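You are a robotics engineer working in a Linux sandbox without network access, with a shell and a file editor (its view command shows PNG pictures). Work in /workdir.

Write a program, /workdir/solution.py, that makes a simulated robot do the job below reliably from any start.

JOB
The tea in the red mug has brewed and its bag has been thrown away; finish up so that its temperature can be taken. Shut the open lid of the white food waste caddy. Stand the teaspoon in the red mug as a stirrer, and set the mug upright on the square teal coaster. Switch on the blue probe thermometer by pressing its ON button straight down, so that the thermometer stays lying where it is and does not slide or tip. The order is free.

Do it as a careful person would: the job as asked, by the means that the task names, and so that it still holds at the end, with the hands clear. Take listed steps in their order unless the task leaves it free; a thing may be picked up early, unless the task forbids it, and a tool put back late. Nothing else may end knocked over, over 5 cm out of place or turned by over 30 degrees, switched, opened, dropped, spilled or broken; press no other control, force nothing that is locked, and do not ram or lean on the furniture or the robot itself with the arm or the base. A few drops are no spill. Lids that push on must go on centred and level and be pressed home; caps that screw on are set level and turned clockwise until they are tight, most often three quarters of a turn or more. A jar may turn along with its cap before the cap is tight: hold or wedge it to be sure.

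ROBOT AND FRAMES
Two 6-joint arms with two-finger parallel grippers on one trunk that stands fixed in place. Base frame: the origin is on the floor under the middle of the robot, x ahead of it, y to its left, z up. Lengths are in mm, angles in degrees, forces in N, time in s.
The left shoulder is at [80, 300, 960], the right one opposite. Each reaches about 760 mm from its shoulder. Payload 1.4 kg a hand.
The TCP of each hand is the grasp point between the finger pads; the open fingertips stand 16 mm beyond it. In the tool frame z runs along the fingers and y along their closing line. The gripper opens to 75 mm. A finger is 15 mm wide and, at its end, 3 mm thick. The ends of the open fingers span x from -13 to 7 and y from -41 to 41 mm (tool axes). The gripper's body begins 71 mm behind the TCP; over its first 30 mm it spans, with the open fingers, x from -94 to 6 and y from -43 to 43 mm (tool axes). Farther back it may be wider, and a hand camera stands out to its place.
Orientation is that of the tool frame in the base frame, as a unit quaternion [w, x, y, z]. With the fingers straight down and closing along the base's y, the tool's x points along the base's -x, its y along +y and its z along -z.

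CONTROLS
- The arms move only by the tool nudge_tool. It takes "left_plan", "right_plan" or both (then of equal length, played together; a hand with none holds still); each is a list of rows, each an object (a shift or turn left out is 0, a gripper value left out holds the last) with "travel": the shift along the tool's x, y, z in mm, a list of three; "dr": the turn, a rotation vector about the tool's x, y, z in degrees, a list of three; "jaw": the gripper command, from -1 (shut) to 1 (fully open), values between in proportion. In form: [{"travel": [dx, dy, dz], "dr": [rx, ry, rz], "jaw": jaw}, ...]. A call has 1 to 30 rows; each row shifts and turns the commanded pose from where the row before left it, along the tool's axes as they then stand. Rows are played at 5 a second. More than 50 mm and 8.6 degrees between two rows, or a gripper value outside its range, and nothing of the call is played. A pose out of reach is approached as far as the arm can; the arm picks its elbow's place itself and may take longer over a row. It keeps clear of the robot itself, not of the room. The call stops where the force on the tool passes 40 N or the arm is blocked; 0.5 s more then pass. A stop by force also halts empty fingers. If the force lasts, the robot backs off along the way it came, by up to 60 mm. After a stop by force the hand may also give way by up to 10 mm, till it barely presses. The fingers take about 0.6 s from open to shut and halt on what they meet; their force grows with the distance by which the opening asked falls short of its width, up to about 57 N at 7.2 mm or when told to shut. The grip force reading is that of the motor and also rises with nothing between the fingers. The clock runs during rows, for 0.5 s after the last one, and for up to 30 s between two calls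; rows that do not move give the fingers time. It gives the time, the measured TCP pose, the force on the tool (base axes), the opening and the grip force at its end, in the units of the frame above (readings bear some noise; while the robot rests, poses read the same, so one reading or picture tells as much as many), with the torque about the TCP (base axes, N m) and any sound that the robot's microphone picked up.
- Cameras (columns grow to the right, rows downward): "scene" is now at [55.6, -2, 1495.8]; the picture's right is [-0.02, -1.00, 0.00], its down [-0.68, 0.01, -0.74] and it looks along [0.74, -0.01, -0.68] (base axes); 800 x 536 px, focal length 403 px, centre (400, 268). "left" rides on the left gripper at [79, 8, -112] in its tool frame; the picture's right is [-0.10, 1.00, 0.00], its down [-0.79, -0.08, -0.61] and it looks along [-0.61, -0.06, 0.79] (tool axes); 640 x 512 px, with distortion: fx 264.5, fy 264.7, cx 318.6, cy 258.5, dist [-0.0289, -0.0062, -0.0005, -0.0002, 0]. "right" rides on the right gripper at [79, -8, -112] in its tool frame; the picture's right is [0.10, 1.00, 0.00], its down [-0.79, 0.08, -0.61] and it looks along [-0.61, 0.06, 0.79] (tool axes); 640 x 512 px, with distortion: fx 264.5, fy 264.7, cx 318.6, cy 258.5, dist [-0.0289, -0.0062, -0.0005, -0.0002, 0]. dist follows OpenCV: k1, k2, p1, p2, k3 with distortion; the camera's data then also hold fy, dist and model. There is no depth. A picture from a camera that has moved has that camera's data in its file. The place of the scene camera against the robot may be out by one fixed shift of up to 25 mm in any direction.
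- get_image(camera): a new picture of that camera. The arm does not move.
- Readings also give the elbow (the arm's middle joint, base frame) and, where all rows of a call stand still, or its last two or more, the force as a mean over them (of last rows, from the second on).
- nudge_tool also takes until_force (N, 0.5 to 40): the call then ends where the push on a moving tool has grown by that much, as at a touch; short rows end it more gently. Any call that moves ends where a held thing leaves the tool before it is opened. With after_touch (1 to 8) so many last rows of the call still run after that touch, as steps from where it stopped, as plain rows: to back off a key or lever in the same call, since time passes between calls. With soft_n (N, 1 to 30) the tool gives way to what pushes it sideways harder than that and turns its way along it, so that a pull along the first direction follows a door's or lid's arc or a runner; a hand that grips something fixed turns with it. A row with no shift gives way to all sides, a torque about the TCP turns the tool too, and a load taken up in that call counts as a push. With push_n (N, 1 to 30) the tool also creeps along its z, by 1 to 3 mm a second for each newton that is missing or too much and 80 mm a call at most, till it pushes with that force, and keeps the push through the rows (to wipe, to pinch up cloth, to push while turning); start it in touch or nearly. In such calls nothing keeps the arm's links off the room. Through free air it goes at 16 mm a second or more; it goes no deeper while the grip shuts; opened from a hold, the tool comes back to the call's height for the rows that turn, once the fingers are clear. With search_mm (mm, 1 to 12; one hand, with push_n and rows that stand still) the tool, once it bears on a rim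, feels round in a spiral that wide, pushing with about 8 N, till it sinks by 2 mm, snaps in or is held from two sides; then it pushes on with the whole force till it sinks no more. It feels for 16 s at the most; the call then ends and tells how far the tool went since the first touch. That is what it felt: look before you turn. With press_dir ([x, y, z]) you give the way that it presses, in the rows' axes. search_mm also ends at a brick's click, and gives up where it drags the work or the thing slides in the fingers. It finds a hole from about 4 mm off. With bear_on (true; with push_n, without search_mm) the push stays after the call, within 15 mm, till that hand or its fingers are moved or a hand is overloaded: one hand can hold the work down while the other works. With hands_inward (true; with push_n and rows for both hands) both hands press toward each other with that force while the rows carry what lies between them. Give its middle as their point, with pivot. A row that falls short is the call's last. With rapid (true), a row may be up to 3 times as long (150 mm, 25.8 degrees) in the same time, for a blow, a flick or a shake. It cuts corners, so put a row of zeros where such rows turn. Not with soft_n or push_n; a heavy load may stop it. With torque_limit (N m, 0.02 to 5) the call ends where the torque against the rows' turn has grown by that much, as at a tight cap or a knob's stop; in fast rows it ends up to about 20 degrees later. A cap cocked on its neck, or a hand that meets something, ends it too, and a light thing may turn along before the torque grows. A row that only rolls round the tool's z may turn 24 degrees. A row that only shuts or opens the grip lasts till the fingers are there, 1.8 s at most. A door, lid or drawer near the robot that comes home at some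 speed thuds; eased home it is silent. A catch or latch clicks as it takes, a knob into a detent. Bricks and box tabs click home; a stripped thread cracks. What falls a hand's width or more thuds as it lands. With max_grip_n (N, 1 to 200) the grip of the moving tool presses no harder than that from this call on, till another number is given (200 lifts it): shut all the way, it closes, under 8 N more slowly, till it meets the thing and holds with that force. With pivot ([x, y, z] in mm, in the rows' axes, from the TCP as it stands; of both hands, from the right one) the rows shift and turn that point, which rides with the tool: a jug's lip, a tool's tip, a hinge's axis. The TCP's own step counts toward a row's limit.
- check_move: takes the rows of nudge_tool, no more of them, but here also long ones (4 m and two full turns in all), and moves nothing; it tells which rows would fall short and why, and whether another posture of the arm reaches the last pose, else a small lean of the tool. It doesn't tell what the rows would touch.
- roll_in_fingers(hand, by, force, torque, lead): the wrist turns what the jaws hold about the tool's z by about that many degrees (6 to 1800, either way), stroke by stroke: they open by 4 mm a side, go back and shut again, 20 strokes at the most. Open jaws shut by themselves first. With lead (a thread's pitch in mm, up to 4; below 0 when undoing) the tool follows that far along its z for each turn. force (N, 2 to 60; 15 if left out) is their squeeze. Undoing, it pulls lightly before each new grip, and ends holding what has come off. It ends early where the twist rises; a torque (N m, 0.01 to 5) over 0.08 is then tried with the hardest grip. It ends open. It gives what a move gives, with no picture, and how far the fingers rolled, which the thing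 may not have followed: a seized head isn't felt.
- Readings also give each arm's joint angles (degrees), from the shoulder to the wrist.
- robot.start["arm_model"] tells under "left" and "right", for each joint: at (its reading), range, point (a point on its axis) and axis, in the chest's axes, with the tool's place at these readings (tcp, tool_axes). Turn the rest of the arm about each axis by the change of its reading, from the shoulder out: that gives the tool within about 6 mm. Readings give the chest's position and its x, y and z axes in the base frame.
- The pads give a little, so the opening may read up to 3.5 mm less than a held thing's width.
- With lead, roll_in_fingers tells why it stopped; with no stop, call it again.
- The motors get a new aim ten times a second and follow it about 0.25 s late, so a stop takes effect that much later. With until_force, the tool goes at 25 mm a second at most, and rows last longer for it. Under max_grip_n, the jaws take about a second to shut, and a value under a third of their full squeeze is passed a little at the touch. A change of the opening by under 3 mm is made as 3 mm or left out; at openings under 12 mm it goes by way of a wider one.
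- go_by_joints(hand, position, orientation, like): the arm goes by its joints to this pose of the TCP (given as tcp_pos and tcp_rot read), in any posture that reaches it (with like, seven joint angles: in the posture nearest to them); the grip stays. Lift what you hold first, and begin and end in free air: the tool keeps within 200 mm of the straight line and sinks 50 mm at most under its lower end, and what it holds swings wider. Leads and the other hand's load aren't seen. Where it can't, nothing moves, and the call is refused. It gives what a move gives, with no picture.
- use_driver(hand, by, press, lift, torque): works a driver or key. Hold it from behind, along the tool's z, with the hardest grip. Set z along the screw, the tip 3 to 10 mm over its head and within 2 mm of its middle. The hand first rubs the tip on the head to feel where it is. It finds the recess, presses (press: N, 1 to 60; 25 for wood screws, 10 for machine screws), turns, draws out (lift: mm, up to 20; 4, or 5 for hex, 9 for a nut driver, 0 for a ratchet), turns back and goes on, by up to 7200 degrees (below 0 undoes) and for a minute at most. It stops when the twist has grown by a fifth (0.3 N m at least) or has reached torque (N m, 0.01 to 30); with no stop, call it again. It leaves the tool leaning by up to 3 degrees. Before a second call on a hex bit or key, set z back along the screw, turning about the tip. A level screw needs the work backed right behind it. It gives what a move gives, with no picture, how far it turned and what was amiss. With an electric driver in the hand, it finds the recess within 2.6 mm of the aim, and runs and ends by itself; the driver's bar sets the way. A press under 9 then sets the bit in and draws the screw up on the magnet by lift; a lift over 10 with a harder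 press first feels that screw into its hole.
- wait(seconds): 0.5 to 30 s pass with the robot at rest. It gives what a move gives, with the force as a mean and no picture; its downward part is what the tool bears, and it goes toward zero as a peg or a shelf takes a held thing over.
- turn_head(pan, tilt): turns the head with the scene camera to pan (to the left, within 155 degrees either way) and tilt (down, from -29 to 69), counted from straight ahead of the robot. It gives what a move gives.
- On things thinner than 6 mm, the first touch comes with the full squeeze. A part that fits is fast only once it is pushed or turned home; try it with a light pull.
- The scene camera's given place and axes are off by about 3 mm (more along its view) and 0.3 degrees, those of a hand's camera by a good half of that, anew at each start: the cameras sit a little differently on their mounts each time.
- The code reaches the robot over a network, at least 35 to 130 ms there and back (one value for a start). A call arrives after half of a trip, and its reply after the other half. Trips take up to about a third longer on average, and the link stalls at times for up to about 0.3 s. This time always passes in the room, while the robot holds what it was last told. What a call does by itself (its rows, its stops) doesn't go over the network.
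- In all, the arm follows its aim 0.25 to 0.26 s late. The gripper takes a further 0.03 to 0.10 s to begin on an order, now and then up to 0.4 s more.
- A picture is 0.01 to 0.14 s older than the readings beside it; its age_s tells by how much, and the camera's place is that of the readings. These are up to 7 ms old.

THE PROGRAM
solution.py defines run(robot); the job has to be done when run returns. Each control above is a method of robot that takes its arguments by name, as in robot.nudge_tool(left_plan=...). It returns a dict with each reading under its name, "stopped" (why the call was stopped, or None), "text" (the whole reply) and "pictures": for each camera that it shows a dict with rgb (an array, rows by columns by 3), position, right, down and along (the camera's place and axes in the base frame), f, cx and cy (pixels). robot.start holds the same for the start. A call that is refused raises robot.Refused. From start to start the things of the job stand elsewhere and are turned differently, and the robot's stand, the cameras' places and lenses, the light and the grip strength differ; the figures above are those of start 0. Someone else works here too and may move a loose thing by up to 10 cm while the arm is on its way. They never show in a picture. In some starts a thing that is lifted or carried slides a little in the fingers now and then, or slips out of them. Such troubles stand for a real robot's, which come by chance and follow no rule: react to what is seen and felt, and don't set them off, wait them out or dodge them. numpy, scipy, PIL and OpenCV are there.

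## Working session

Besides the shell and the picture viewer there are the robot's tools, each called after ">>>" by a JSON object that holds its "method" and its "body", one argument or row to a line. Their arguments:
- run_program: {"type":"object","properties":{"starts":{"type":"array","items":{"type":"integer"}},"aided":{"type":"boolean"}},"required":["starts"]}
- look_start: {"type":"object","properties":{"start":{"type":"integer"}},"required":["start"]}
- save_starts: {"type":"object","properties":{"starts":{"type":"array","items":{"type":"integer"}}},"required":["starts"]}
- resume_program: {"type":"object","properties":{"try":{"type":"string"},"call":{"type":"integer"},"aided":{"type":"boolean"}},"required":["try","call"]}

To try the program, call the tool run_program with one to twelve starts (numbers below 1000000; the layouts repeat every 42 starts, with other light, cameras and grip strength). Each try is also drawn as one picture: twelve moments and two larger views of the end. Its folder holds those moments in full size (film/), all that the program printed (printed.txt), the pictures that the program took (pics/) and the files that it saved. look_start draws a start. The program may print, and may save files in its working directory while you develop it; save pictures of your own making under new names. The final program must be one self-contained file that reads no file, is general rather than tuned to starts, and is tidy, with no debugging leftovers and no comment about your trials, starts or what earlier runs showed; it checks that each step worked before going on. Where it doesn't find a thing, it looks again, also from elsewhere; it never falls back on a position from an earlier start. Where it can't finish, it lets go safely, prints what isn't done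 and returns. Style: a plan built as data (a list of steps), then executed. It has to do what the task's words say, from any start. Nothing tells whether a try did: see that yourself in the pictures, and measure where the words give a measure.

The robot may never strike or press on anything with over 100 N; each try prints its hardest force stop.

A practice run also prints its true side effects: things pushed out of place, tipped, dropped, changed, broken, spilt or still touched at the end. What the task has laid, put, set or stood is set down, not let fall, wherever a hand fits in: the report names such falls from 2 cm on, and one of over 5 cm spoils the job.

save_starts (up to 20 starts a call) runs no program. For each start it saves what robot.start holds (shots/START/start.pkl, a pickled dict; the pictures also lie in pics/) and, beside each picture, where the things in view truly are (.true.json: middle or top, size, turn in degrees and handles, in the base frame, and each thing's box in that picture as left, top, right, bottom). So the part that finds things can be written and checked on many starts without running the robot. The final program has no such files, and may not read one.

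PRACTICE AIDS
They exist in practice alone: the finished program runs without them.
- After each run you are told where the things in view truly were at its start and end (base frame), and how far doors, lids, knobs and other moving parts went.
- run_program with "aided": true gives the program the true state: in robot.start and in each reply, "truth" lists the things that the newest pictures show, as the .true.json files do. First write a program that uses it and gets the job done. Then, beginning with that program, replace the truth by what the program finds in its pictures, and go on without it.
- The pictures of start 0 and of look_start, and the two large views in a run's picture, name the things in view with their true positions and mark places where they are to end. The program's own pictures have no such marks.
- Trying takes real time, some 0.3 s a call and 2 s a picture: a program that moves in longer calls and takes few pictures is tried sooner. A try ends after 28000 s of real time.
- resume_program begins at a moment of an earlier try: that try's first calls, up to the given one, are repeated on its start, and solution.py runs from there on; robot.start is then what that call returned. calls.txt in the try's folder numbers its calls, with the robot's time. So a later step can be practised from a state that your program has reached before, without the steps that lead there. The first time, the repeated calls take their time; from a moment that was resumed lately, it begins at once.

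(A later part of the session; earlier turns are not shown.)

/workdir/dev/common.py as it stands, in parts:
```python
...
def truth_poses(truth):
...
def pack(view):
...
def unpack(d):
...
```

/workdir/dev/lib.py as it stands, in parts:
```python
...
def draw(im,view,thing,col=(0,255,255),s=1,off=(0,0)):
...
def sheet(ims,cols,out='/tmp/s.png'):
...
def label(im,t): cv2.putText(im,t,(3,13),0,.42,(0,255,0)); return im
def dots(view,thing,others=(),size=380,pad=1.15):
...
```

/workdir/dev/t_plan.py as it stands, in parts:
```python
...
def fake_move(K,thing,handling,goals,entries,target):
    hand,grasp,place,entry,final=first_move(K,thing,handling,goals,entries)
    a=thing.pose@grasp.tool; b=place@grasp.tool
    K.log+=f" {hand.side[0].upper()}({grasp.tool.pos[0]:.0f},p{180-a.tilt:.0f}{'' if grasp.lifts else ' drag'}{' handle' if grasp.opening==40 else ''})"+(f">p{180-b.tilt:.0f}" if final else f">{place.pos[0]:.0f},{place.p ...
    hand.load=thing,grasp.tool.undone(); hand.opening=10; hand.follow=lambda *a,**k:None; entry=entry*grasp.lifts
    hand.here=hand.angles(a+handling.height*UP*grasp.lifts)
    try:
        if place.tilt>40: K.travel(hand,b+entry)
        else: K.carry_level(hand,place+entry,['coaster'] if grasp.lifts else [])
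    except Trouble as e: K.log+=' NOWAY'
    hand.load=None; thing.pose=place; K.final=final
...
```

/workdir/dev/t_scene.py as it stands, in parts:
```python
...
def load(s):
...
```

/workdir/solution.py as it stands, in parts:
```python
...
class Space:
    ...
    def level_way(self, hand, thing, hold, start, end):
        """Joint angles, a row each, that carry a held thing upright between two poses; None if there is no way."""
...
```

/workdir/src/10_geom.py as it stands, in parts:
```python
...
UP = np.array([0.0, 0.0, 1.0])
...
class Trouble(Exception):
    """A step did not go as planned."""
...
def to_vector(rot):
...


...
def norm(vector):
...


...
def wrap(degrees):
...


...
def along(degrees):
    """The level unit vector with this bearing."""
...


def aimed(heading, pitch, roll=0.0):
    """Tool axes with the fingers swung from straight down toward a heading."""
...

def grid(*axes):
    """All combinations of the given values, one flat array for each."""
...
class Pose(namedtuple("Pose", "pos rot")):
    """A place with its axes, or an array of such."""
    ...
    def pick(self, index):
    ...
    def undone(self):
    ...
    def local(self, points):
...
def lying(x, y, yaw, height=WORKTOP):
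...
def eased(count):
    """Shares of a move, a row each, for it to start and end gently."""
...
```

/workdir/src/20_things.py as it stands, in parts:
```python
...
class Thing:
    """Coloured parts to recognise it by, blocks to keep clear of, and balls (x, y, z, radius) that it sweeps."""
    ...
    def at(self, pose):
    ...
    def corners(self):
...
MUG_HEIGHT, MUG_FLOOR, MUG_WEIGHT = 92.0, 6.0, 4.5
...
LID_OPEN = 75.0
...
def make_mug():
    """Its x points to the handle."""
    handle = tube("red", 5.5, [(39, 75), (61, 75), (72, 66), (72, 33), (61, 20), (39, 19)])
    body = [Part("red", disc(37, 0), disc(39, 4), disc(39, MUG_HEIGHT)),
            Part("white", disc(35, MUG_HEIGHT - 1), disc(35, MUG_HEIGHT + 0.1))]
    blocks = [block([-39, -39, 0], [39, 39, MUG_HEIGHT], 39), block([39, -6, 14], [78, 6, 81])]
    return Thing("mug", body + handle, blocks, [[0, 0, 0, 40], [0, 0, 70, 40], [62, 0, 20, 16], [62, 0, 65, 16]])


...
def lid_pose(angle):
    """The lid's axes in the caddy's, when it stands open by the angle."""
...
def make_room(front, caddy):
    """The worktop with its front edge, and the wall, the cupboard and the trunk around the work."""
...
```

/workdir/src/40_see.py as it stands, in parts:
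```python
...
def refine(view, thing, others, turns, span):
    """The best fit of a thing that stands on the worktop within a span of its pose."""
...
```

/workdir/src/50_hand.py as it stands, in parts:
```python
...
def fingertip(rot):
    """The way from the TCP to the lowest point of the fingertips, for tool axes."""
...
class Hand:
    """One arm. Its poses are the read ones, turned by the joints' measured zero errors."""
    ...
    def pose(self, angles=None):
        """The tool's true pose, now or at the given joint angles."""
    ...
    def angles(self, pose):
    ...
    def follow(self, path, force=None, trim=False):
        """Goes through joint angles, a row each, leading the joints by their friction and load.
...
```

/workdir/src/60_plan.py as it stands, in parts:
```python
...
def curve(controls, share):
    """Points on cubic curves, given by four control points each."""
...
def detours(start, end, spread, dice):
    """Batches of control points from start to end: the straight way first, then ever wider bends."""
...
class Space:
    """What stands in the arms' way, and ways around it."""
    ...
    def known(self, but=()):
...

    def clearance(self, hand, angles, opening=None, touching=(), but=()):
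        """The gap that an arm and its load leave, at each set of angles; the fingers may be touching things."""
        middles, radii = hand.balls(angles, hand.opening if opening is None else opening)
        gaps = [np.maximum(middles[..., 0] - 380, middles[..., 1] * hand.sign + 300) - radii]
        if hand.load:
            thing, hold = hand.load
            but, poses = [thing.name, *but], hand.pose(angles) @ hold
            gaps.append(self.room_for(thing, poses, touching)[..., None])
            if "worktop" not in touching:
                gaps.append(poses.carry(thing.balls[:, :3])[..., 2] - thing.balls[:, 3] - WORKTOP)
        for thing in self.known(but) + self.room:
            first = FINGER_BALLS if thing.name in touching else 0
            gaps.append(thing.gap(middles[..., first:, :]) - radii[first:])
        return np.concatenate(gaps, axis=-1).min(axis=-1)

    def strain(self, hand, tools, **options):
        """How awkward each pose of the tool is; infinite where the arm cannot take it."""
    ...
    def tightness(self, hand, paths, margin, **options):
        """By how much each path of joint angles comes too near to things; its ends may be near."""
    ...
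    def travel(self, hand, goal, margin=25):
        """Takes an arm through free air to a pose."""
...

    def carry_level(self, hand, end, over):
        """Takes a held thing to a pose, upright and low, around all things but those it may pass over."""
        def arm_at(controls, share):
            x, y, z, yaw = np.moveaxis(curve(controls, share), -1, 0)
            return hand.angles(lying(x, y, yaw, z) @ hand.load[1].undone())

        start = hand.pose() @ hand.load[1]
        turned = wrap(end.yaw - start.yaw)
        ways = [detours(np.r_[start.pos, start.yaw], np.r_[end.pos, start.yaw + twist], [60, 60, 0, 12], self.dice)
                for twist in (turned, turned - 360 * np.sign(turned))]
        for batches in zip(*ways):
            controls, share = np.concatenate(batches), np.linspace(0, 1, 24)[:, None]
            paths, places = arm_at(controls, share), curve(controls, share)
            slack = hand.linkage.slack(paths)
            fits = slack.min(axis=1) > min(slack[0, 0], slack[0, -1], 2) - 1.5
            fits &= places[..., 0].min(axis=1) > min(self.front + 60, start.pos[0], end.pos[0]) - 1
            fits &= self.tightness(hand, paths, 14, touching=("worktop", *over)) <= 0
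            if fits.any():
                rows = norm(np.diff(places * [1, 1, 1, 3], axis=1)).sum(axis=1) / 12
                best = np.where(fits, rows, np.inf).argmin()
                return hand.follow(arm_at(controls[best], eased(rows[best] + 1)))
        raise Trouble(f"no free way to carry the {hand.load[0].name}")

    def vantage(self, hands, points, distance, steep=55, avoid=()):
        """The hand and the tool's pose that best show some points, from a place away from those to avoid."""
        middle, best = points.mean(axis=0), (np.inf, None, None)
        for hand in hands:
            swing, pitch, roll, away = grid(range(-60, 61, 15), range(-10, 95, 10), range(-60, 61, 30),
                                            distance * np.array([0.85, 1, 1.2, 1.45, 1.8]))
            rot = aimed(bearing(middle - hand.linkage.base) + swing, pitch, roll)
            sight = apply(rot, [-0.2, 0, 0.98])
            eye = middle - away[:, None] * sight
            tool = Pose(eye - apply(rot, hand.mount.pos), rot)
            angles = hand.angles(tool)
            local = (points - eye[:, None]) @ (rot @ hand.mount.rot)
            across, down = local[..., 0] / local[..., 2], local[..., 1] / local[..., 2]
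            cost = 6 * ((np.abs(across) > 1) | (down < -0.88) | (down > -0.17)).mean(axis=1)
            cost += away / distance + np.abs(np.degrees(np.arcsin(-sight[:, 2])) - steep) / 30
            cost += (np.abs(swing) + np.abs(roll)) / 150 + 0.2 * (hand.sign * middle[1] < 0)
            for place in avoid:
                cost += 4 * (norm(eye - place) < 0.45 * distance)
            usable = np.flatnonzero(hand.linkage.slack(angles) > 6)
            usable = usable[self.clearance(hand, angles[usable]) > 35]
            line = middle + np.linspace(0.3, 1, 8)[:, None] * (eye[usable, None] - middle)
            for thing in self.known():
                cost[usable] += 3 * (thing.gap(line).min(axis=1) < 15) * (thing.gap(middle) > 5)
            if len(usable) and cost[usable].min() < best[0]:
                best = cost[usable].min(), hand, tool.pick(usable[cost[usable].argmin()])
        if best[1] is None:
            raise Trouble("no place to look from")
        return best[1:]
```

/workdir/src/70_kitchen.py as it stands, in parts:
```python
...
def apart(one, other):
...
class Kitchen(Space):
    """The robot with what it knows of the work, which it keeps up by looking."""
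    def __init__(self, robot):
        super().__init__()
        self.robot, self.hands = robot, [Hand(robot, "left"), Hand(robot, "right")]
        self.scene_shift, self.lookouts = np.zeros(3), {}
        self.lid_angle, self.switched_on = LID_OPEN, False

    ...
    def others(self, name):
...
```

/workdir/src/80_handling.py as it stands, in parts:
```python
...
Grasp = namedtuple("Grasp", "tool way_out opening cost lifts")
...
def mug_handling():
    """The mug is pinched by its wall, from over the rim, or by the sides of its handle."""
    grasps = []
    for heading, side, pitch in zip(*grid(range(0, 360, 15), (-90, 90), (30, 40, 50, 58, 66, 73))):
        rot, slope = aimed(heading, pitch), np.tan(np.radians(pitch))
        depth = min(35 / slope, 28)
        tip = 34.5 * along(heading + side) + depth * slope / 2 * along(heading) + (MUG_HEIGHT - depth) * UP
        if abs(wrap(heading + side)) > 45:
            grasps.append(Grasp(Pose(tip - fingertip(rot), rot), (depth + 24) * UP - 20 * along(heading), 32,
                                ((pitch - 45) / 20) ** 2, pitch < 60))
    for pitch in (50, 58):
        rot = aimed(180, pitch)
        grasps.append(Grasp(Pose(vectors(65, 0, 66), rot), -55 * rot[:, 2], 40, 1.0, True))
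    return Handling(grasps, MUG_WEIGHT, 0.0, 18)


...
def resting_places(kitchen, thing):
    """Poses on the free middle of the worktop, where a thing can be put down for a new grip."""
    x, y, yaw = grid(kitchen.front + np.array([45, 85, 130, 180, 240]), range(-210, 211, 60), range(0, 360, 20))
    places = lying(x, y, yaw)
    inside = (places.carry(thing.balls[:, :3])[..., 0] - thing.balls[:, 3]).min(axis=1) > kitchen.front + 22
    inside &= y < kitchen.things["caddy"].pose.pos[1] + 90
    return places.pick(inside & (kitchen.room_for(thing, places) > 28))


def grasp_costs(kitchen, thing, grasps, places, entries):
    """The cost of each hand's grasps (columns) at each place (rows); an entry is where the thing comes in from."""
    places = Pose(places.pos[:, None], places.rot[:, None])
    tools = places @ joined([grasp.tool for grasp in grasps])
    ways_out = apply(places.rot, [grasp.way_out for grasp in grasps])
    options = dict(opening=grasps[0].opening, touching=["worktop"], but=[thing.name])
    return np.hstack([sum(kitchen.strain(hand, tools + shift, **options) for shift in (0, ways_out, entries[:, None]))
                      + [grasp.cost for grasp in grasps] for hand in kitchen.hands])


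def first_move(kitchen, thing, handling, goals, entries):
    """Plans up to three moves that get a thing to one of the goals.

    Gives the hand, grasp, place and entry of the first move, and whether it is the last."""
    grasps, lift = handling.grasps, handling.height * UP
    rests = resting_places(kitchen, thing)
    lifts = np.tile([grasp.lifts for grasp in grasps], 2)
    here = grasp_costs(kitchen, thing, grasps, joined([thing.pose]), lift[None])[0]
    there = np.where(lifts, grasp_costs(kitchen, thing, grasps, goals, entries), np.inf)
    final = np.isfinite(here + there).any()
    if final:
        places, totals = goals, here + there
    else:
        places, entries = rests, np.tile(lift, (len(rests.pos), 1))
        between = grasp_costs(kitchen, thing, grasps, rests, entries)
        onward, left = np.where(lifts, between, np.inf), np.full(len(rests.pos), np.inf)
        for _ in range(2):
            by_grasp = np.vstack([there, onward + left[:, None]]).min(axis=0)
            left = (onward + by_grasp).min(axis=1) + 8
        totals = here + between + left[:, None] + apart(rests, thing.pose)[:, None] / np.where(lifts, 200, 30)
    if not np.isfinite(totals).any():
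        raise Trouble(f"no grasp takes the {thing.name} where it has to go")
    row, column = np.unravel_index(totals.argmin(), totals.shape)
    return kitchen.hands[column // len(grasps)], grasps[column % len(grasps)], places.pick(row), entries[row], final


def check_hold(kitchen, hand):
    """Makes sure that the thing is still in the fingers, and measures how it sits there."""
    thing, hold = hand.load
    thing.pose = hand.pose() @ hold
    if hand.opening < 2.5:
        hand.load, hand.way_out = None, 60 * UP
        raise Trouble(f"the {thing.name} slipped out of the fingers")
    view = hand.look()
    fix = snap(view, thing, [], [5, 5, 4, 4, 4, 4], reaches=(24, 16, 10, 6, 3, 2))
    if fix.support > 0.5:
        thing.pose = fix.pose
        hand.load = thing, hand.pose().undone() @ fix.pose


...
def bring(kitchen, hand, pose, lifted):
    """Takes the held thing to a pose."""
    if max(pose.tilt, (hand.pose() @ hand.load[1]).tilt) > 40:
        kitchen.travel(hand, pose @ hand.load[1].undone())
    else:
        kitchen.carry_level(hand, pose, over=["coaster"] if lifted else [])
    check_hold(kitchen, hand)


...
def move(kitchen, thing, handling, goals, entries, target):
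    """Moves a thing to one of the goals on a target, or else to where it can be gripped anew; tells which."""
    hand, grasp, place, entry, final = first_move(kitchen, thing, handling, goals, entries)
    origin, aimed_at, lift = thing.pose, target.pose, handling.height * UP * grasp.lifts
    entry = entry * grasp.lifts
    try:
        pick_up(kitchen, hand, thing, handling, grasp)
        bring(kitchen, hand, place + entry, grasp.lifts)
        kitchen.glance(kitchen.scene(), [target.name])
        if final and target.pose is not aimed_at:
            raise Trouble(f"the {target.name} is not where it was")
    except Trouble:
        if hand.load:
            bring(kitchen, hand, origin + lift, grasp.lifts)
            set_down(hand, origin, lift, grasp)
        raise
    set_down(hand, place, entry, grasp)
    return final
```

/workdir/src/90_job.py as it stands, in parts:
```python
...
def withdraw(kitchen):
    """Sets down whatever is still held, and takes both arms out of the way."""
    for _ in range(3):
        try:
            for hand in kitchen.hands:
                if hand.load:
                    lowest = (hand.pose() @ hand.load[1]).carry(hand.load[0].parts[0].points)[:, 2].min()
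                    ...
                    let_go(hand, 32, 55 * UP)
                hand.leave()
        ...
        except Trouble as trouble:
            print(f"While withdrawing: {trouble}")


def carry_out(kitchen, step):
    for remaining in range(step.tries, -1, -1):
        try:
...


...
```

```bash
cd /workdir && python3 - <<'EOF'
p='src/20_things.py'; s=open(p).read()
s=s.replace('''    return Thing("mug", body + handle, blocks, [[0, 0, 0, 40], [0, 0, 70, 40], [62, 0, 20, 16], [62, 0, 65, 16]])''',
'''    foot = [[x, y, 10, 11] for x, y, _ in 30 * along(range(0, 360, 30))]
    return Thing("mug", body + handle, blocks, foot + [[0, 0, 70, 40], [62, 0, 30, 16], [62, 0, 65, 16]])''')
open(p,'w').write(s)
p='src/60_plan.py'; s=open(p).read()
a=s.index('    def carry_level'); b=s.index('    def vantage')
s=s[:a]+'''    def level_way(self, hand, load, start, end, lifted):
        """Joint angles, a row each, that take a load upright and low between two poses; None if there is no way.

        The way leads around things if it can, and else in an arch over the flat ones."""
        def arm_at(controls, share):
            x, y, z, yaw = np.moveaxis(curve(controls, share), -1, 0)
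            return hand.angles(lying(x, y, yaw, z) @ load[1].undone())

        share, turned = np.linspace(0, 1, 24)[:, None], wrap(end.yaw - start.yaw)
        for arch, twist in zip(*grid([0, 30] if lifted else [0], [turned, turned - 360 * np.sign(turned)])):
            ends = np.r_[start.pos, start.yaw], np.r_[end.pos, start.yaw + twist]
            for controls in detours(*ends, [50, 50, 0, 12], self.dice):
                controls[:, 1:3, 2] += arch
                paths, places = arm_at(controls, share), curve(controls, share)
                slack = hand.linkage.slack(paths)
                fits = slack.min(axis=1) > min(slack[0, 0], slack[0, -1], 2) - 3
                fits &= places[..., 0].min(axis=1) > min(self.front + 60, start.pos[0], end.pos[0]) - 1
                fits[fits] = self.tightness(hand, paths[fits], 14, opening=10, load=load,
                                            touching=["worktop", "coaster"] if lifted else ["worktop"]) <= 0
                if fits.any():
                    rows = np.where(fits, norm(np.diff(places * [1, 1, 1, 3], axis=1)).sum(axis=1) / 12, np.inf)
                    return arm_at(controls[rows.argmin()], eased(rows.min() + 1))
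        return None

'''+s[b:]
s=s.replace("touching=(), but=()):\n        \"\"\"The gap that an arm","touching=(), but=(), load=None):\n        \"\"\"The gap that an arm")
s=s.replace('''        if hand.load:
            thing, hold = hand.load
''','''        if load or hand.load:
            thing, hold = load or hand.load
''')
open(p,'w').write(s)
p='src/80_handling.py'; s=open(p).read()
a=s.index('    grasps = []\n    for heading, side, pitch'); b=s.index('    for pitch in (50, 58)')
s=s[:a]+'''    grasps = []
    for pitch, short in ((30, 0), (40, 0), (50, 0), (58, 0), (66, 0), (66, 1), (73, 1)):
        slope = np.tan(np.radians(pitch))
        depth = min((35 - 5 * short) / slope, 28)
        past, aside = (-2, 30) if short else (depth * slope / 2, 34.5)
        for heading, side in zip(*grid(range(0, 360, 15), (-90, 90))):
            rot, ahead = aimed(heading, pitch), along(heading)
            tip = aside * along(heading + side) + past * ahead + (MUG_HEIGHT - depth) * UP
            if abs(wrap(heading + side)) > 45:
                grasps.append(Grasp(Pose(tip - fingertip(rot), rot), (depth + 24) * UP - 24 * ahead, 32 + 4 * short,
                                    ((pitch - 45) / 20) ** 2 + 3 * short, pitch < 60))
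'''+s[b:]
s=s.replace('''    options = dict(opening=grasps[0].opening, touching=["worktop"], but=[thing.name])
    return np.hstack([sum(kitchen.strain(hand, tools + shift, **options) for shift in (0, ways_out, entries[:, None]))
''','''    ways_in = entries[:, None] * np.array([[grasp.lifts] for grasp in grasps])
    options = dict(opening=grasps[0].opening, touching=["worktop"], but=[thing.name])
    return np.hstack([sum(kitchen.strain(hand, tools + shift, **options) for shift in (0, ways_out, ways_in))
''')
a=s.index('    if not np.isfinite(totals).any():\n        raise Trouble(f"no grasp'); b=s.index('def check_hold')
s=s[:a]+'''    totals = totals + kitchen.setbacks * kitchen.dice.random(totals.shape[1])
    for row, column in zip(*np.unravel_index(np.argsort(totals, axis=None)[:60], totals.shape)):
        hand, grasp, place = kitchen.hands[column // len(grasps)], grasps[column % len(grasps)], places.pick(row)
        entry, start = entries[row] * grasp.lifts, thing.pose + lift * grasp.lifts
        if np.isfinite(totals[row, column]) and (place.tilt > 40 or kitchen.level_way(
                hand, (thing, grasp.tool.undone()), start, place + entry, grasp.lifts) is not None):
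            return hand, grasp, place, entry, final
    raise Trouble(f"no grasp takes the {thing.name} where it has to go")


'''+s[b:]
s=s.replace('''    if max(pose.tilt, (hand.pose() @ hand.load[1]).tilt) > 40:
        kitchen.travel(hand, pose @ hand.load[1].undone())
    else:
        kitchen.carry_level(hand, pose, over=["coaster"] if lifted else [])
''','''    start = hand.pose() @ hand.load[1]
    if max(start.tilt, pose.tilt) > 40:
        kitchen.travel(hand, pose @ hand.load[1].undone())
    else:
        way = kitchen.level_way(hand, hand.load, start, pose, lifted)
        if way is None:
            raise Trouble(f"no free way to carry the {hand.load[0].name}")
        hand.follow(way)
''')
s=s.replace("    entry = entry * grasp.lifts\n","")
s=s.replace("np.array([45, 85, 130, 180, 240])","np.array([45, 85, 130, 180, 230, 280])")
open(p,'w').write(s)
p='src/70_kitchen.py'; s=open(p).read()
s=s.replace("self.lid_angle, self.switched_on = LID_OPEN, False","self.lid_angle, self.switched_on, self.setbacks = LID_OPEN, False, 0")
open(p,'w').write(s)
p='src/90_job.py'; s=open(p).read()
s=s.replace('''    for remaining in range(step.tries, -1, -1):''','''    kitchen.setbacks = 0
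    for remaining in range(step.tries, -1, -1):''').replace('''{trouble}")
            withdraw(kitchen)''','''{trouble}")
            kitchen.setbacks += 1
            withdraw(kitchen)''')
open(p,'w').write(s)
p='dev/t_plan.py'; s=open(p).read()
s=s.replace("        else: K.carry_level(hand,place+entry,['coaster'] if grasp.lifts else [])\n","")
s=s.replace("{'' if grasp.lifts else ' drag'}","{'' if grasp.lifts else ' drag'}{' short' if grasp.opening==36 else ''}")
open(p,'w').write(s)
EOF
(python3 dev/t_plan.py '[2,4,6,7,19]' > /tmp/o1 2>&1 & python3 dev/t_plan.py '[22,29,31,16]' > /tmp/o2 2>&1; wait); cat /tmp/o1 /tmp/o2
cat > dev/trace.py <<'EOF'
LOG=[]; NOW={'T':{}, 't':0}
def tt(): return f"{NOW['t']:4.0f}"
class Spy:
    def __init__(s,r): s.r=r; s.start=r.start; s.Refused=r.Refused
    def __getattr__(s,n):
        f=getattr(s.r,n)
        def g(**k):
            o=f(**k); NOW['t']=o.get('t',NOW['t'])
            if o.get('truth'): NOW['T']={**NOW['T'],**truth_poses(o['truth'])}
            if o.get('heard'): print(tt(),'  heard',o['heard'])
            return o
        return g
def err(name,pose):
    T=NOW['T'].get(name)
    if pose is None or T is None: return ''
    y=wrap(pose.yaw-T[2]); y=wrap(4*y)/4 if name=='coaster' else y
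    return f"err {(pose.pos-[T[0],T[1],T[3]]).round().astype(int).tolist()} yaw {y:.0f} tilt {pose.tilt:.0f}/{T[4]:.0f}"
import sys as _s
def keep(cam,view,hand=None):
    f=_s._getframe(2); K=NOW['K']
    LOG.append(dict(cam=cam,why=f.f_code.co_name,name=f.f_locals.get('name'),view=pack(view),T=dict(NOW['T']),t=NOW['t'],front=K.front,
      poses={n:t.pose and tuple(t.pose) for n,t in K.things.items()},here=hand and hand.here,tool=hand and tuple(hand.pose()),load=hand and hand.load and hand.load[0].name))
_look=Hand.look
def look(s): v=_look(s); keep(s.side,v,s); return v
Hand.look=look
_scene=Kitchen.scene
def scene(s): v=_scene(s); keep('scene',v); return v
Kitchen.scene=scene
_init=Kitchen.__init__
def init(s,r): _init(s,r); NOW['K']=s
Kitchen.__init__=init
_bf=best_fit
def best_fit(fits):
    f=_bf(fits); NOW['sup']=f.support; return f
_note=Kitchen.note
def note(s,name,pose,view,hand=None):
    b=s.things[name].pose; _note(s,name,pose,view,hand); why=_s._getframe(1).f_code.co_name
    if s.room: print(tt(),f"  #{len(LOG)-1} {why} {name} {hand.side[0] if hand else 'S'} sup {NOW['sup']:.2f} dz {pose.pos[2]-s.things[name].pose.pos[2]:.0f} moved {apart(b,pose) if b else 0:.0f}",err(name,s.things[name].pose))
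Kitchen.note=note
_al=Kitchen.align
def align(s,v):
    o=[h.offset for h in s.hands]; _al(s,v); print(tt(),'align',s.scene_shift,[a-h.offset for a,h in zip(o,s.hands)],[h.errors[3:] for h in s.hands])
Kitchen.align=align
_fm=first_move
def first_move(K,thing,*a):
    hand,grasp,place,entry,final=r=_fm(K,thing,*a); A=thing.pose@grasp.tool; B=place@grasp.tool
    print(tt(),f"MOVE {thing.name} {hand.side} at {grasp.tool.pos.round()} p{180-A.tilt:.0f} open {grasp.opening} lifts {grasp.lifts} -> {place.pos.round()} yaw {place.yaw:.0f} p{180-B.tilt:.0f} final {final}"); return r
_snap=snap
def snap(*a,**k):
    f=_snap(*a,**k); NOW['snap']=f.support; return f
_ch=check_hold
def check_hold(K,hand):
    th,h0=hand.load; _ch(K,hand); d=h0.undone()@hand.load[1]
    print(tt(),f"  #{len(LOG)-1} hold w {hand.opening} sup {NOW['snap']:.2f} shift {d.pos.round()} turn {to_vector(d.rot).round()} z {th.pose.pos[2]:.0f}",err(th.name,th.pose))
_lo=lid_opening
def lid_opening(*a):
    r=_lo(*a); print(tt(),f"  lid {r[0]:.1f} sup {r[1]:.2f} true {NOW['T'].get('lid')}"); return r
_pd=press_down
def press_down(hand,rot,*a):
    _pd(hand,rot,*a); print(tt(),'PRESSED',hand.side,'p%.0f'%(180-Pose(0,rot).tilt),NOW.get('F'))
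_ex=Hand.exert
def exert(s,force,rows=2):
    _ex(s,force,rows)
    if force.any(): NOW['F']=force[2]
Hand.exert=exert
_run=run
def run(robot):
    if robot.start.get('truth'): NOW['T']=truth_poses(robot.start['truth'])
    try: _run(Spy(robot))
    finally: print(tt(),'END',len(LOG)); pickle.dump(LOG,open('log.pkl','wb'))
EOF
./build.sh src/*.py dev/common.py dev/trace.py; python3 -c "import solution"
```

```text
 2 | R(0,p58)>p58 | L(-7,p30)>510,30,100 R(-51,p35)>p71 1s
 4 | L(65,p58 handle)>605,-90,120 R(-34,p50)>p50 | R(-42,p20)>p86 3s
 6 | R(24,p66 drag)>655,-30,-20 R(25,p58)>p58 | L(-45,p10)>p92 2s
 7 | L(65,p58 handle)>605,30,140 R(-36,p58)>p58 | R(-6,p16)>470,-210,80 R(-48,p0)>p82 2s
19 | L(3,p73 drag short)>655,-30,-60 R(-36,p58)>p58 | L(-4,p40)>470,30,80 R(-50,p40)>605,-150,-40 R(-46,p20)>p70 2s
22 | L(-34,p66 drag)>555,210,160 L(-31,p58)>655,30,-140 R(65,p58 handle)>p58 | L(-4,p40)>470,90,80 R(-47,p30)>470,-210,80 R(-48,p0)>p90 4s
29 | R(-31,p66 drag)>655,-90,-20 R(-25,p58)>p58 | L(-9,p16)>510,30,60 R(-47,p30)>555,-150,80 R(-46,p20)>p70 3s
31 | L(0,p58)>460,-30,-80 R(9,p58)>p58 | L(-50,p40)>460,-90,-100 R(-42,p20)>p86 2s
16 | L(-36,p58)>605,-30,-140 R(-1,p50)>p50 | R(-47,p30)>460,30,100 R(-46,p20)>p70 2s
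```

>>> {"method": "run_program", "body": {
  "starts": [8],
  "aided": true
}}

```text
start 8: the program ran to its end; ended at 520 s after 177 calls; force stops 0; side effects: none; picture: runs/012_start8/film.png
truly, at the start (base frame, mm): caddy lid middle [708.0, 100.0, 1155.0], turned to 75.0 degrees (shut 0.0, open 75.0); teaspoon middle [451.0, 28.0, 905.0], turned 99.0 degrees; mug middle [539.0, -226.0, 946.0], turned -34.0 degrees; coaster middle [687.0, -209.0, 903.0], turned 7.0 degrees; probe thermometer middle [402.0, -378.0, 908.0], turned -97.0 degrees; cleaning cloth middle [521.0, 415.0, 906.0], its own corners [[493.0, 542.0, 904.0], [458.0, 306.0, 904.0], [461.0, 305.0, 906.0], [495.0, 539.0, 906.0]], 56% lying open; end cupboard door middle [409.0, -237.0, 511.0], turned to 0.0 degrees (shut 0.0, open 105.0); dishwasher door middle [430.0, 350.0, 520.0], turned to -0.0 degrees (shut 0.0, open 88.0); food waste caddy middle [660.0, 100.0, 1008.0], turned -90.0 degrees
truly, at the end (base frame, mm): caddy lid middle [708.0, 100.0, 1155.0], turned to 75.0 degrees (shut 0.0, open 75.0); probe thermometer button middle [413.0, -288.0, 918.0], slid to -0.0 (shut 0.0, open 3.0); teaspoon middle [666.0, -211.0, 972.0], turned 7.0 degrees; mug middle [701.0, -218.0, 952.0], turned -34.0 degrees; coaster middle [687.0, -209.0, 903.0], turned 7.0 degrees; probe thermometer middle [402.0, -378.0, 908.0], turned -97.0 degrees; cleaning cloth middle [521.0, 415.0, 906.0], its own corners [[493.0, 542.0, 904.0], [458.0, 306.0, 904.0], [461.0, 305.0, 906.0], [495.0, 539.0, 906.0]], 56% lying open
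truly, parts that move: caddy lid turns from 0 (shut) to 75 (open) degrees: 75 at the start, 75 to 75 on the way, 75 at the end; end cupboard door turns from 0 (shut) to 105 (open) degrees: 0 at the start, 0 to 0 on the way, 0 at the end; dishwasher door turns from 0 (shut) to 88 (open) degrees: -0 at the start, -0 to -0 on the way, -0 at the end; probe thermometer button slides from 0 (shut) to 3 (open) mm: -0 at the start, -0 to 2.1 on the way, -0 at the end
yaw 12 tilt 3/2
 238   #34 hold w 8.4 sup 0.76 shift [ 1.  1. -2.] turn [-1.  0. -1.] z 921 err [5, 3, 5] yaw 12 tilt 2/0
 261   #37 inspect mug r sup 0.73 dz 1 moved 2 err [1, 3, 0] yaw 1 tilt 0/0
 261   #37 mug_is_on_coaster coaster S sup 1.01 dz -2 moved 2 err [-1, 3, 0] yaw 0 tilt 0/0
 277   #39 inspect spoon l sup 0.85 dz 6 moved 2 err [-1, -1, 0] yaw 0 tilt 0/0
 277 MOVE spoon right at [-46.   0.  16.] p20 open 30 lifts True -> [ 693. -203.  979.] yaw -107 p70 final True
While trying to stand the teaspoon in the mug: the spoon is not where it was
 311   #42 inspect spoon l sup 0.93 dz -8 moved 306 err [162, 259, 0] yaw -106 tilt 0/0
 323   #44 glance spoon S sup 0.90 dz 6 moved 306 err [0, 1, 0] yaw 1 tilt 0/0
 332   #45 inspect spoon l sup 0.94 dz -8 moved 322 err [176, 271, 0] yaw -106 tilt 0/0
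While trying to stand the teaspoon in the mug: cannot get a close view of the spoon
 340   #46 glance spoon S sup 0.93 dz 6 moved 324 err [0, 1, 0] yaw 1 tilt 0/0
 349   #47 inspect spoon l sup 0.84 dz 15 moved 3 err [-1, -1, 0] yaw 0 tilt 0/0
 349 MOVE spoon right at [-46.   0.  16.] p20 open 30 lifts True -> [ 693. -203.  979.] yaw -107 p70 final True
While trying to stand the teaspoon in the mug: the spoon is not where it was
 383   #50 inspect spoon l sup 0.86 dz -2 moved 298 err [156, 253, 0] yaw -105 tilt 0/0
 396   #52 glance spoon S sup 0.93 dz 6 moved 298 err [0, 1, 0] yaw 1 tilt 0/0
 405   #53 inspect spoon l sup 0.84 dz 3 moved 2 err [-1, 0, 0] yaw 0 tilt 0/0
 405 MOVE spoon right at [-46.   0.  16.] p20 open 30 lifts True -> [ 693. -203.  979.] yaw -107 p70 final True
While trying to stand the teaspoon in the mug: the spoon is not where it was
 436   #56 inspect spoon l sup 0.84 dz 0 moved 0 err [-1, 0, 0] yaw 0 tilt 0/0
 436 MOVE spoon right at [-51.   0.  15.] p35 open 30 lifts True -> [ 690. -203.  979.] yaw 10 p63 final True
 448   #57 track spoon r sup 0.71 dz 2 moved 4 err [-3, 4, 0] yaw 1 tilt 0/0
 462   #58 hold w 11.4 sup 0.62 shift [ 4. -5.  3.] turn [-4. -2.  8.] z 932 err [3, 5, 1] yaw 8 tilt 5/0
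 468   #59 hold w 11.4 sup 0.84 shift [ 0.  6. -2.] turn [ 1. -3. -7.] z 1079 err [5, 3, 68] yaw 15 tilt 95/97
 487   #61 inspect mug r sup 0.73 dz -2 moved 1 err [2, 2, 0] yaw 1 tilt 0/0
 500   #63 inspect thermometer r sup 1.03 dz -6 moved 3 err [-1, 3, 0] yaw 0 tilt 0/0
 505   #64 track thermometer r sup 1.07 dz 3 moved 1 err [-1, 2, 0] yaw 0 tilt 0/0
 514   heard click
 516 PRESSED right p8 -3.5
Not done: shut the caddy's lid
 520 END 65
```

```bash
cd /workdir && head -32 runs/012_start8/printed.txt | cut -c1-190; ls runs | tail -3
```

```text
  30 align [16.1 -1.9  1.7] [array([0.1, 1.6, 2.2]), array([-2. , -1.3, -7.7])] [array([-2.9,  2. ,  1.4]), array([ 5.4,  1.8, -1.5])]
  72   #13 inspect caddy l sup 0.90 dz -2 moved 1 err [-1, 2, 0] yaw -1 tilt 0/0
  72   lid 59.8 sup 0.65 true 75.0
While trying to shut the caddy's lid: the caddy is not where it was
  95   #16 inspect caddy r sup 0.88 dz 2 moved 3 err [1, 0, 0] yaw 0 tilt 0/0
  95   lid 74.6 sup 0.95 true 75.0
While trying to shut the caddy's lid: the caddy is not where it was
 123   #19 inspect caddy l sup 0.89 dz -0 moved 3 err [-2, 2, 0] yaw -1 tilt 0/0
 123   lid 63.4 sup 0.65 true 75.0
While trying to shut the caddy's lid: the caddy is not where it was
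 144   #22 inspect caddy r sup 0.89 dz -2 moved 4 err [2, 3, 0] yaw 1 tilt 0/0
 144   lid 75.2 sup 0.94 true 75.0
While trying to shut the caddy's lid: the caddy is not where it was
 172   #25 inspect caddy l sup 0.89 dz 1 moved 4 err [-2, 2, 0] yaw -1 tilt 0/0
 172   lid 60.6 sup 0.66 true 75.0
While trying to shut the caddy's lid: the caddy is not where it was
 194   #28 inspect caddy r sup 0.87 dz 1 moved 4 err [1, 2, 0] yaw 0 tilt 0/0
 194   lid 74.7 sup 0.95 true 75.0
 211   #30 inspect coaster r sup 1.01 dz 1 moved 4 err [1, 5, 0] yaw 0 tilt 0/0
 213   #31 inspect mug r sup 0.78 dz 1 moved 3 err [0, 1, 0] yaw 0 tilt 0/0
 213 MOVE mug right at [ 19. -31.  78.] p50 open 32 lifts True -> [ 688. -204.  906.] yaw -22 p50 final True
 220   #32 track mug r sup 0.77 dz -0 moved 1 err [0, 1, 0] yaw -3 tilt 0/0
 234   #33 hold w 8.4 sup 0.71 shift [ 8. -1. -1.] turn [-2. -2.  2.] z 916 err [0, 2, 6] yaw 12 tilt 3/2
 238   #34 hold w 8.4 sup 0.76 shift [ 1.  1. -2.] turn [-1.  0. -1.] z 921 err [5, 3, 5] yaw 12 tilt 2/0
 261   #37 inspect mug r sup 0.73 dz 1 moved 2 err [1, 3, 0] yaw 1 tilt 0/0
 261   #37 mug_is_on_coaster coaster S sup 1.01 dz -2 moved 2 err [-1, 3, 0] yaw 0 tilt 0/0
 277   #39 inspect spoon l sup 0.85 dz 6 moved 2 err [-1, -1, 0] yaw 0 tilt 0/0
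 277 MOVE spoon right at [-46.   0.  16.] p20 open 30 lifts True -> [ 693. -203.  979.] yaw -107 p70 final True
While trying to stand the teaspoon in the mug: the spoon is not where it was
 311   #42 inspect spoon l sup 0.93 dz -8 moved 306 err [162, 259, 0] yaw -106 tilt 0/0
 323   #44 glance spoon S sup 0.90 dz 6 moved 306 err [0, 1, 0] yaw 1 tilt 0/0
 332   #45 inspect spoon l sup 0.94 dz -8 moved 322 err [176, 271, 0] yaw -106 tilt 0/0
011_start30
011_start7
012_start8
```

View /workdir/runs/012_start8/film.png

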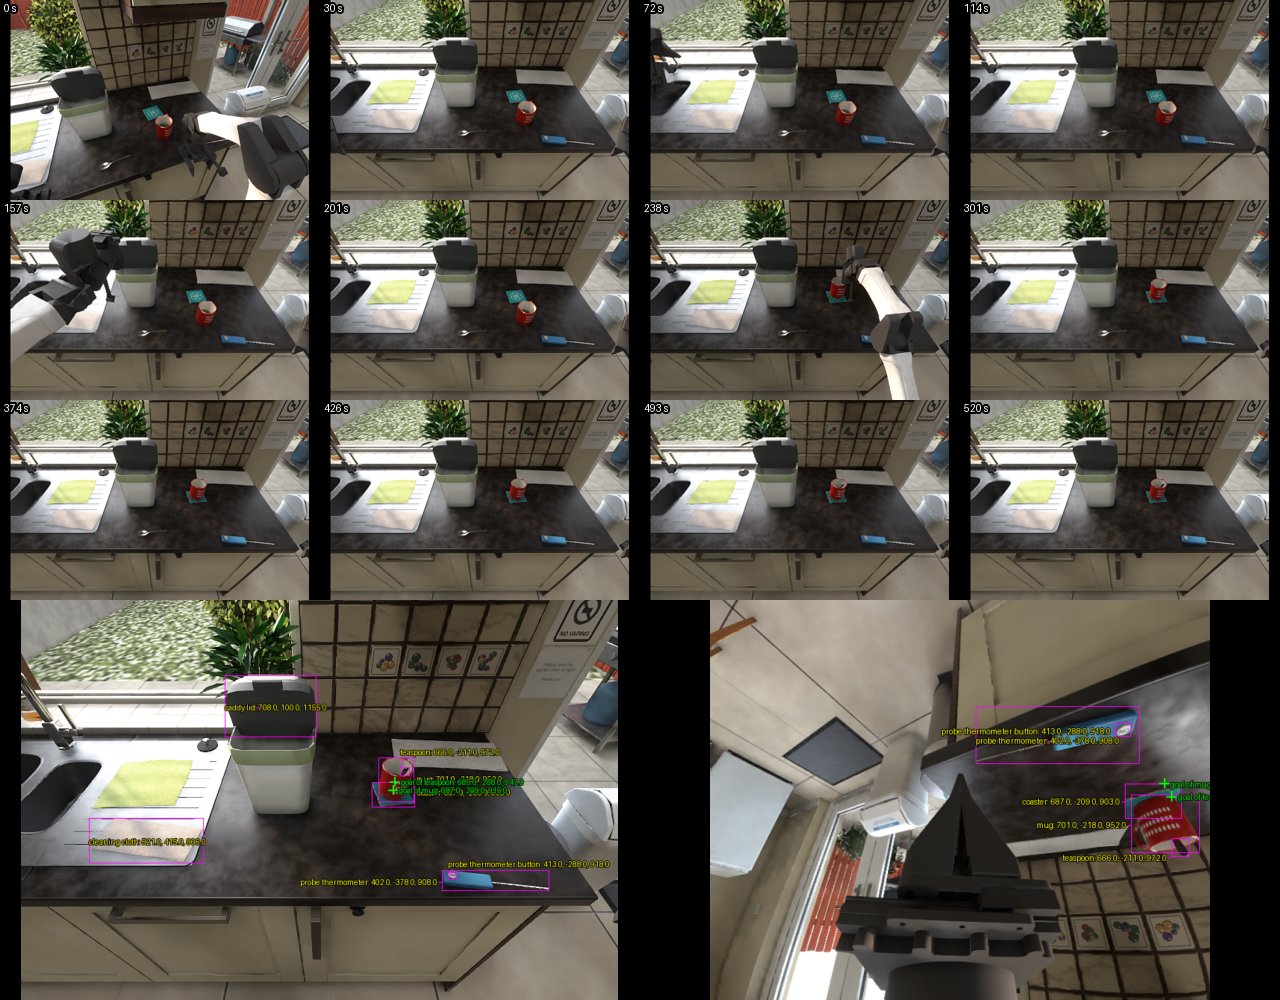

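```bash
cd /workdir && cat > dev/show.py <<'EOF'
# show.py run idx[:name] ...  -> whole pictures with the believed things drawn
exec(open('/workdir/dev/lib.py').read())
def getlog(run): return pickle.load(open(glob.glob(f'/workdir/runs/{run}*/log.pkl')[0],'rb'))
class FK(Kitchen):
    def __init__(s,e):
        Space.__init__(s); s.front=e['front']; s.lid_angle=75
        for n,p in e['poses'].items(): s.things[n].pose=p and Pose(*p)
        if s.front and s.things['caddy'].pose is not None: s.room=make_room(s.front,s.things['caddy'])
def whole(e,scale=.75,lines=True):
    v=unpack(e['view']); K=FK(e)
    im=(255*(v.rgb[...,::-1]/255.)**.75).astype(np.uint8); im[v.clear==0]//=2
    if lines:
      for t in K.known():
        if (v.pose.local(t.corners())[:,2]>10).all(): draw(im,v,t)
    if im.shape[1]==800: im=im[12:524,80:720]
    return cv2.resize(im,None,fx=scale,fy=scale,interpolation=cv2.INTER_AREA)
if __name__=='__main__' and len(sys.argv)>2:
    ims=[]
    for a in sys.argv[1:]:
        if '_' in a: L=getlog(a); continue
        ims.append(label(whole(L[int(a)]),a+' '+L[int(a)]['why']))
    sheet(ims,min(4,len(ims)))
EOF
python3 dev/show.py 012_start8 13 14 16 40 42 57 58 61
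```

```text
(no output)
```

View /tmp/s.png

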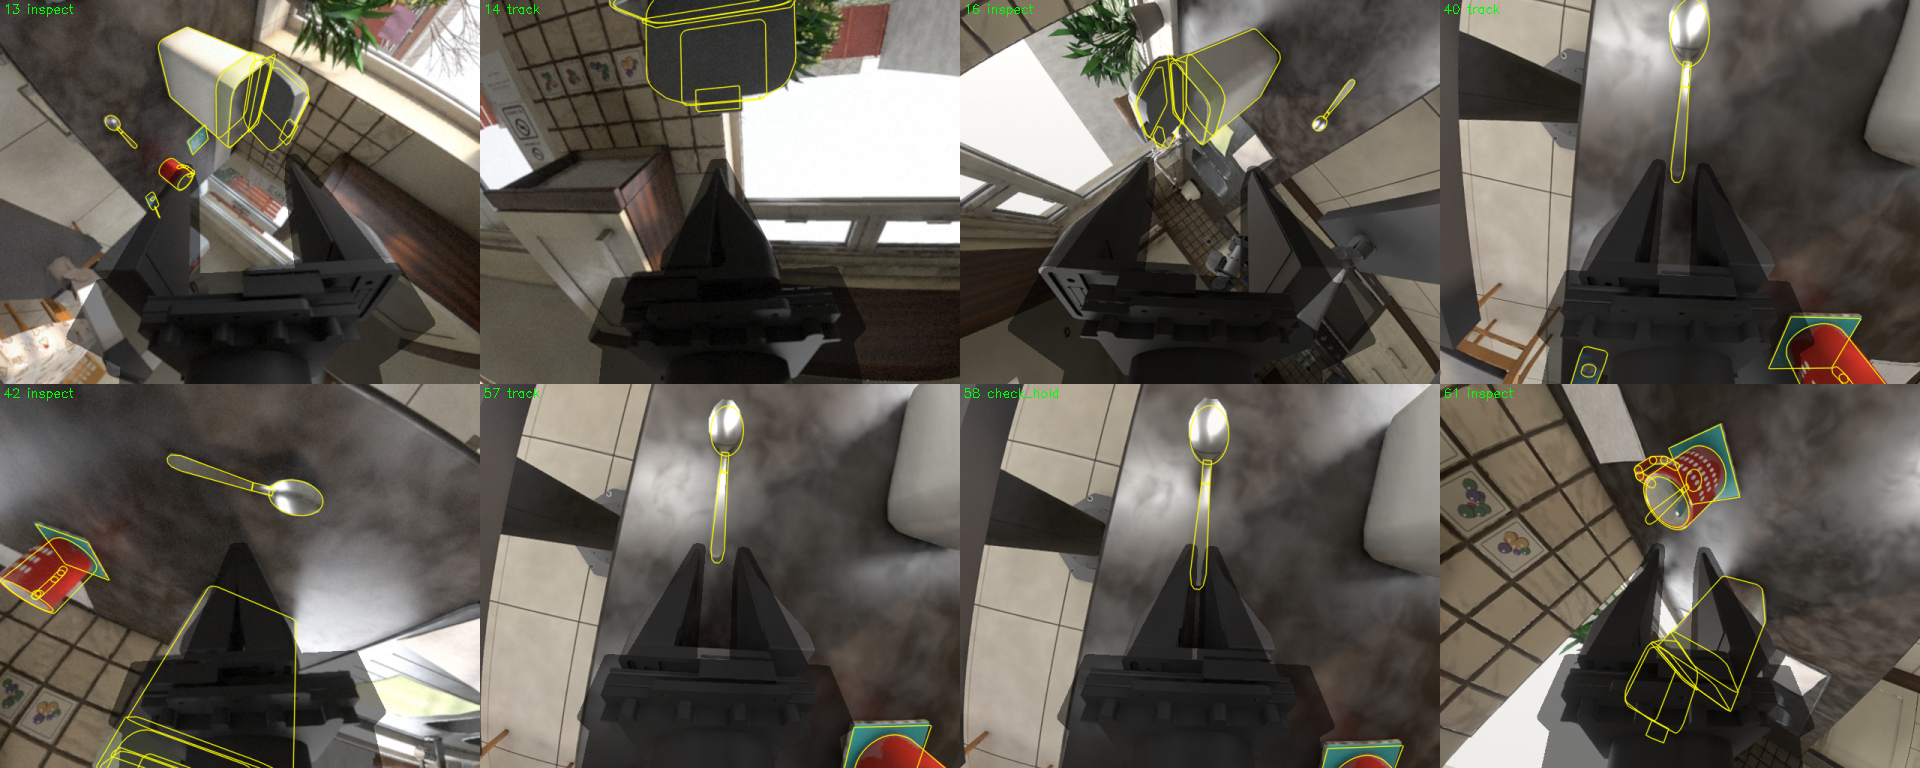

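```bash
cd /workdir && cat > /tmp/a.py <<'EOF'
import sys; sys.argv=sys.argv[:1]
exec(open('/workdir/dev/show.py').read())
L=getlog('012_start8'); ims=[]
for i in (13,14,16,12):
    e=L[i]; v=unpack(e['view']); K=FK(e); c=K.things['caddy']; lid=K.things['lid']
    f=refine(v,c,K.others('caddy'),(-6,0,6),16)
    if f.support>.6: c.pose=f.pose
    print(i,e['why'],f.support,[(a,round(snap(v,lid.at(c.pose@lid_pose(a)),[c],[.7,.7,.7,.1,10,.1],(5,3,2)).support,2)) for a in range(0,81,8)])
    ims.append(dots(v,lid.at(c.pose@lid_pose(75)),[c],size=470,pad=1.0))
for i in (39,40,57,59):
    e=L[i]; v=unpack(e['view']); K=FK(e); s=K.things['spoon']
    if i==59: s.pose=Pose(*L[58]['poses']['spoon']); s.pose=Pose(*e['poses']['spoon']); p=s.pose
    else: p=refine(v,s,[],(-6,0,6),16).pose
    ims.append(dots(v,s.at(p),[],size=470,pad=1.0))
sheet(ims,4)
EOF
python3 /tmp/a.py | sed 's/np.float..//g'
```

```text
13 inspect 0.82284147 [(0, (0.41)), (8, (0.42)), (16, (0.31)), (24, (0.27)), (32, (0.52)), (40, (0.52)), (48, (0.61)), (56, (0.66)), (64, (0.64)), (72, (0.64)), (80, (0.67))]
14 track 0.0 [(0, (0.27)), (8, (0.29)), (16, (0.35)), (24, (0.55)), (32, (0.54)), (40, (0.47)), (48, (0.48)), (56, (0.58)), (64, (0.74)), (72, (0.69)), (80, (0.69))]
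16 inspect 0.7984981 [(0, (0.4)), (8, (0.35)), (16, (0.33)), (24, (0.26)), (32, (0.42)), (40, (0.61)), (48, (0.57)), (56, (0.61)), (64, (0.69)), (72, (0.95)), (80, (0.95))]
12 views 0.84154606 [(0, (0.32)), (8, (0.29)), (16, (0.35)), (24, (0.25)), (32, (0.28)), (40, (0.42)), (48, (0.68)), (56, (0.72)), (64, (0.74)), (72, (0.72)), (80, (0.61))]
```

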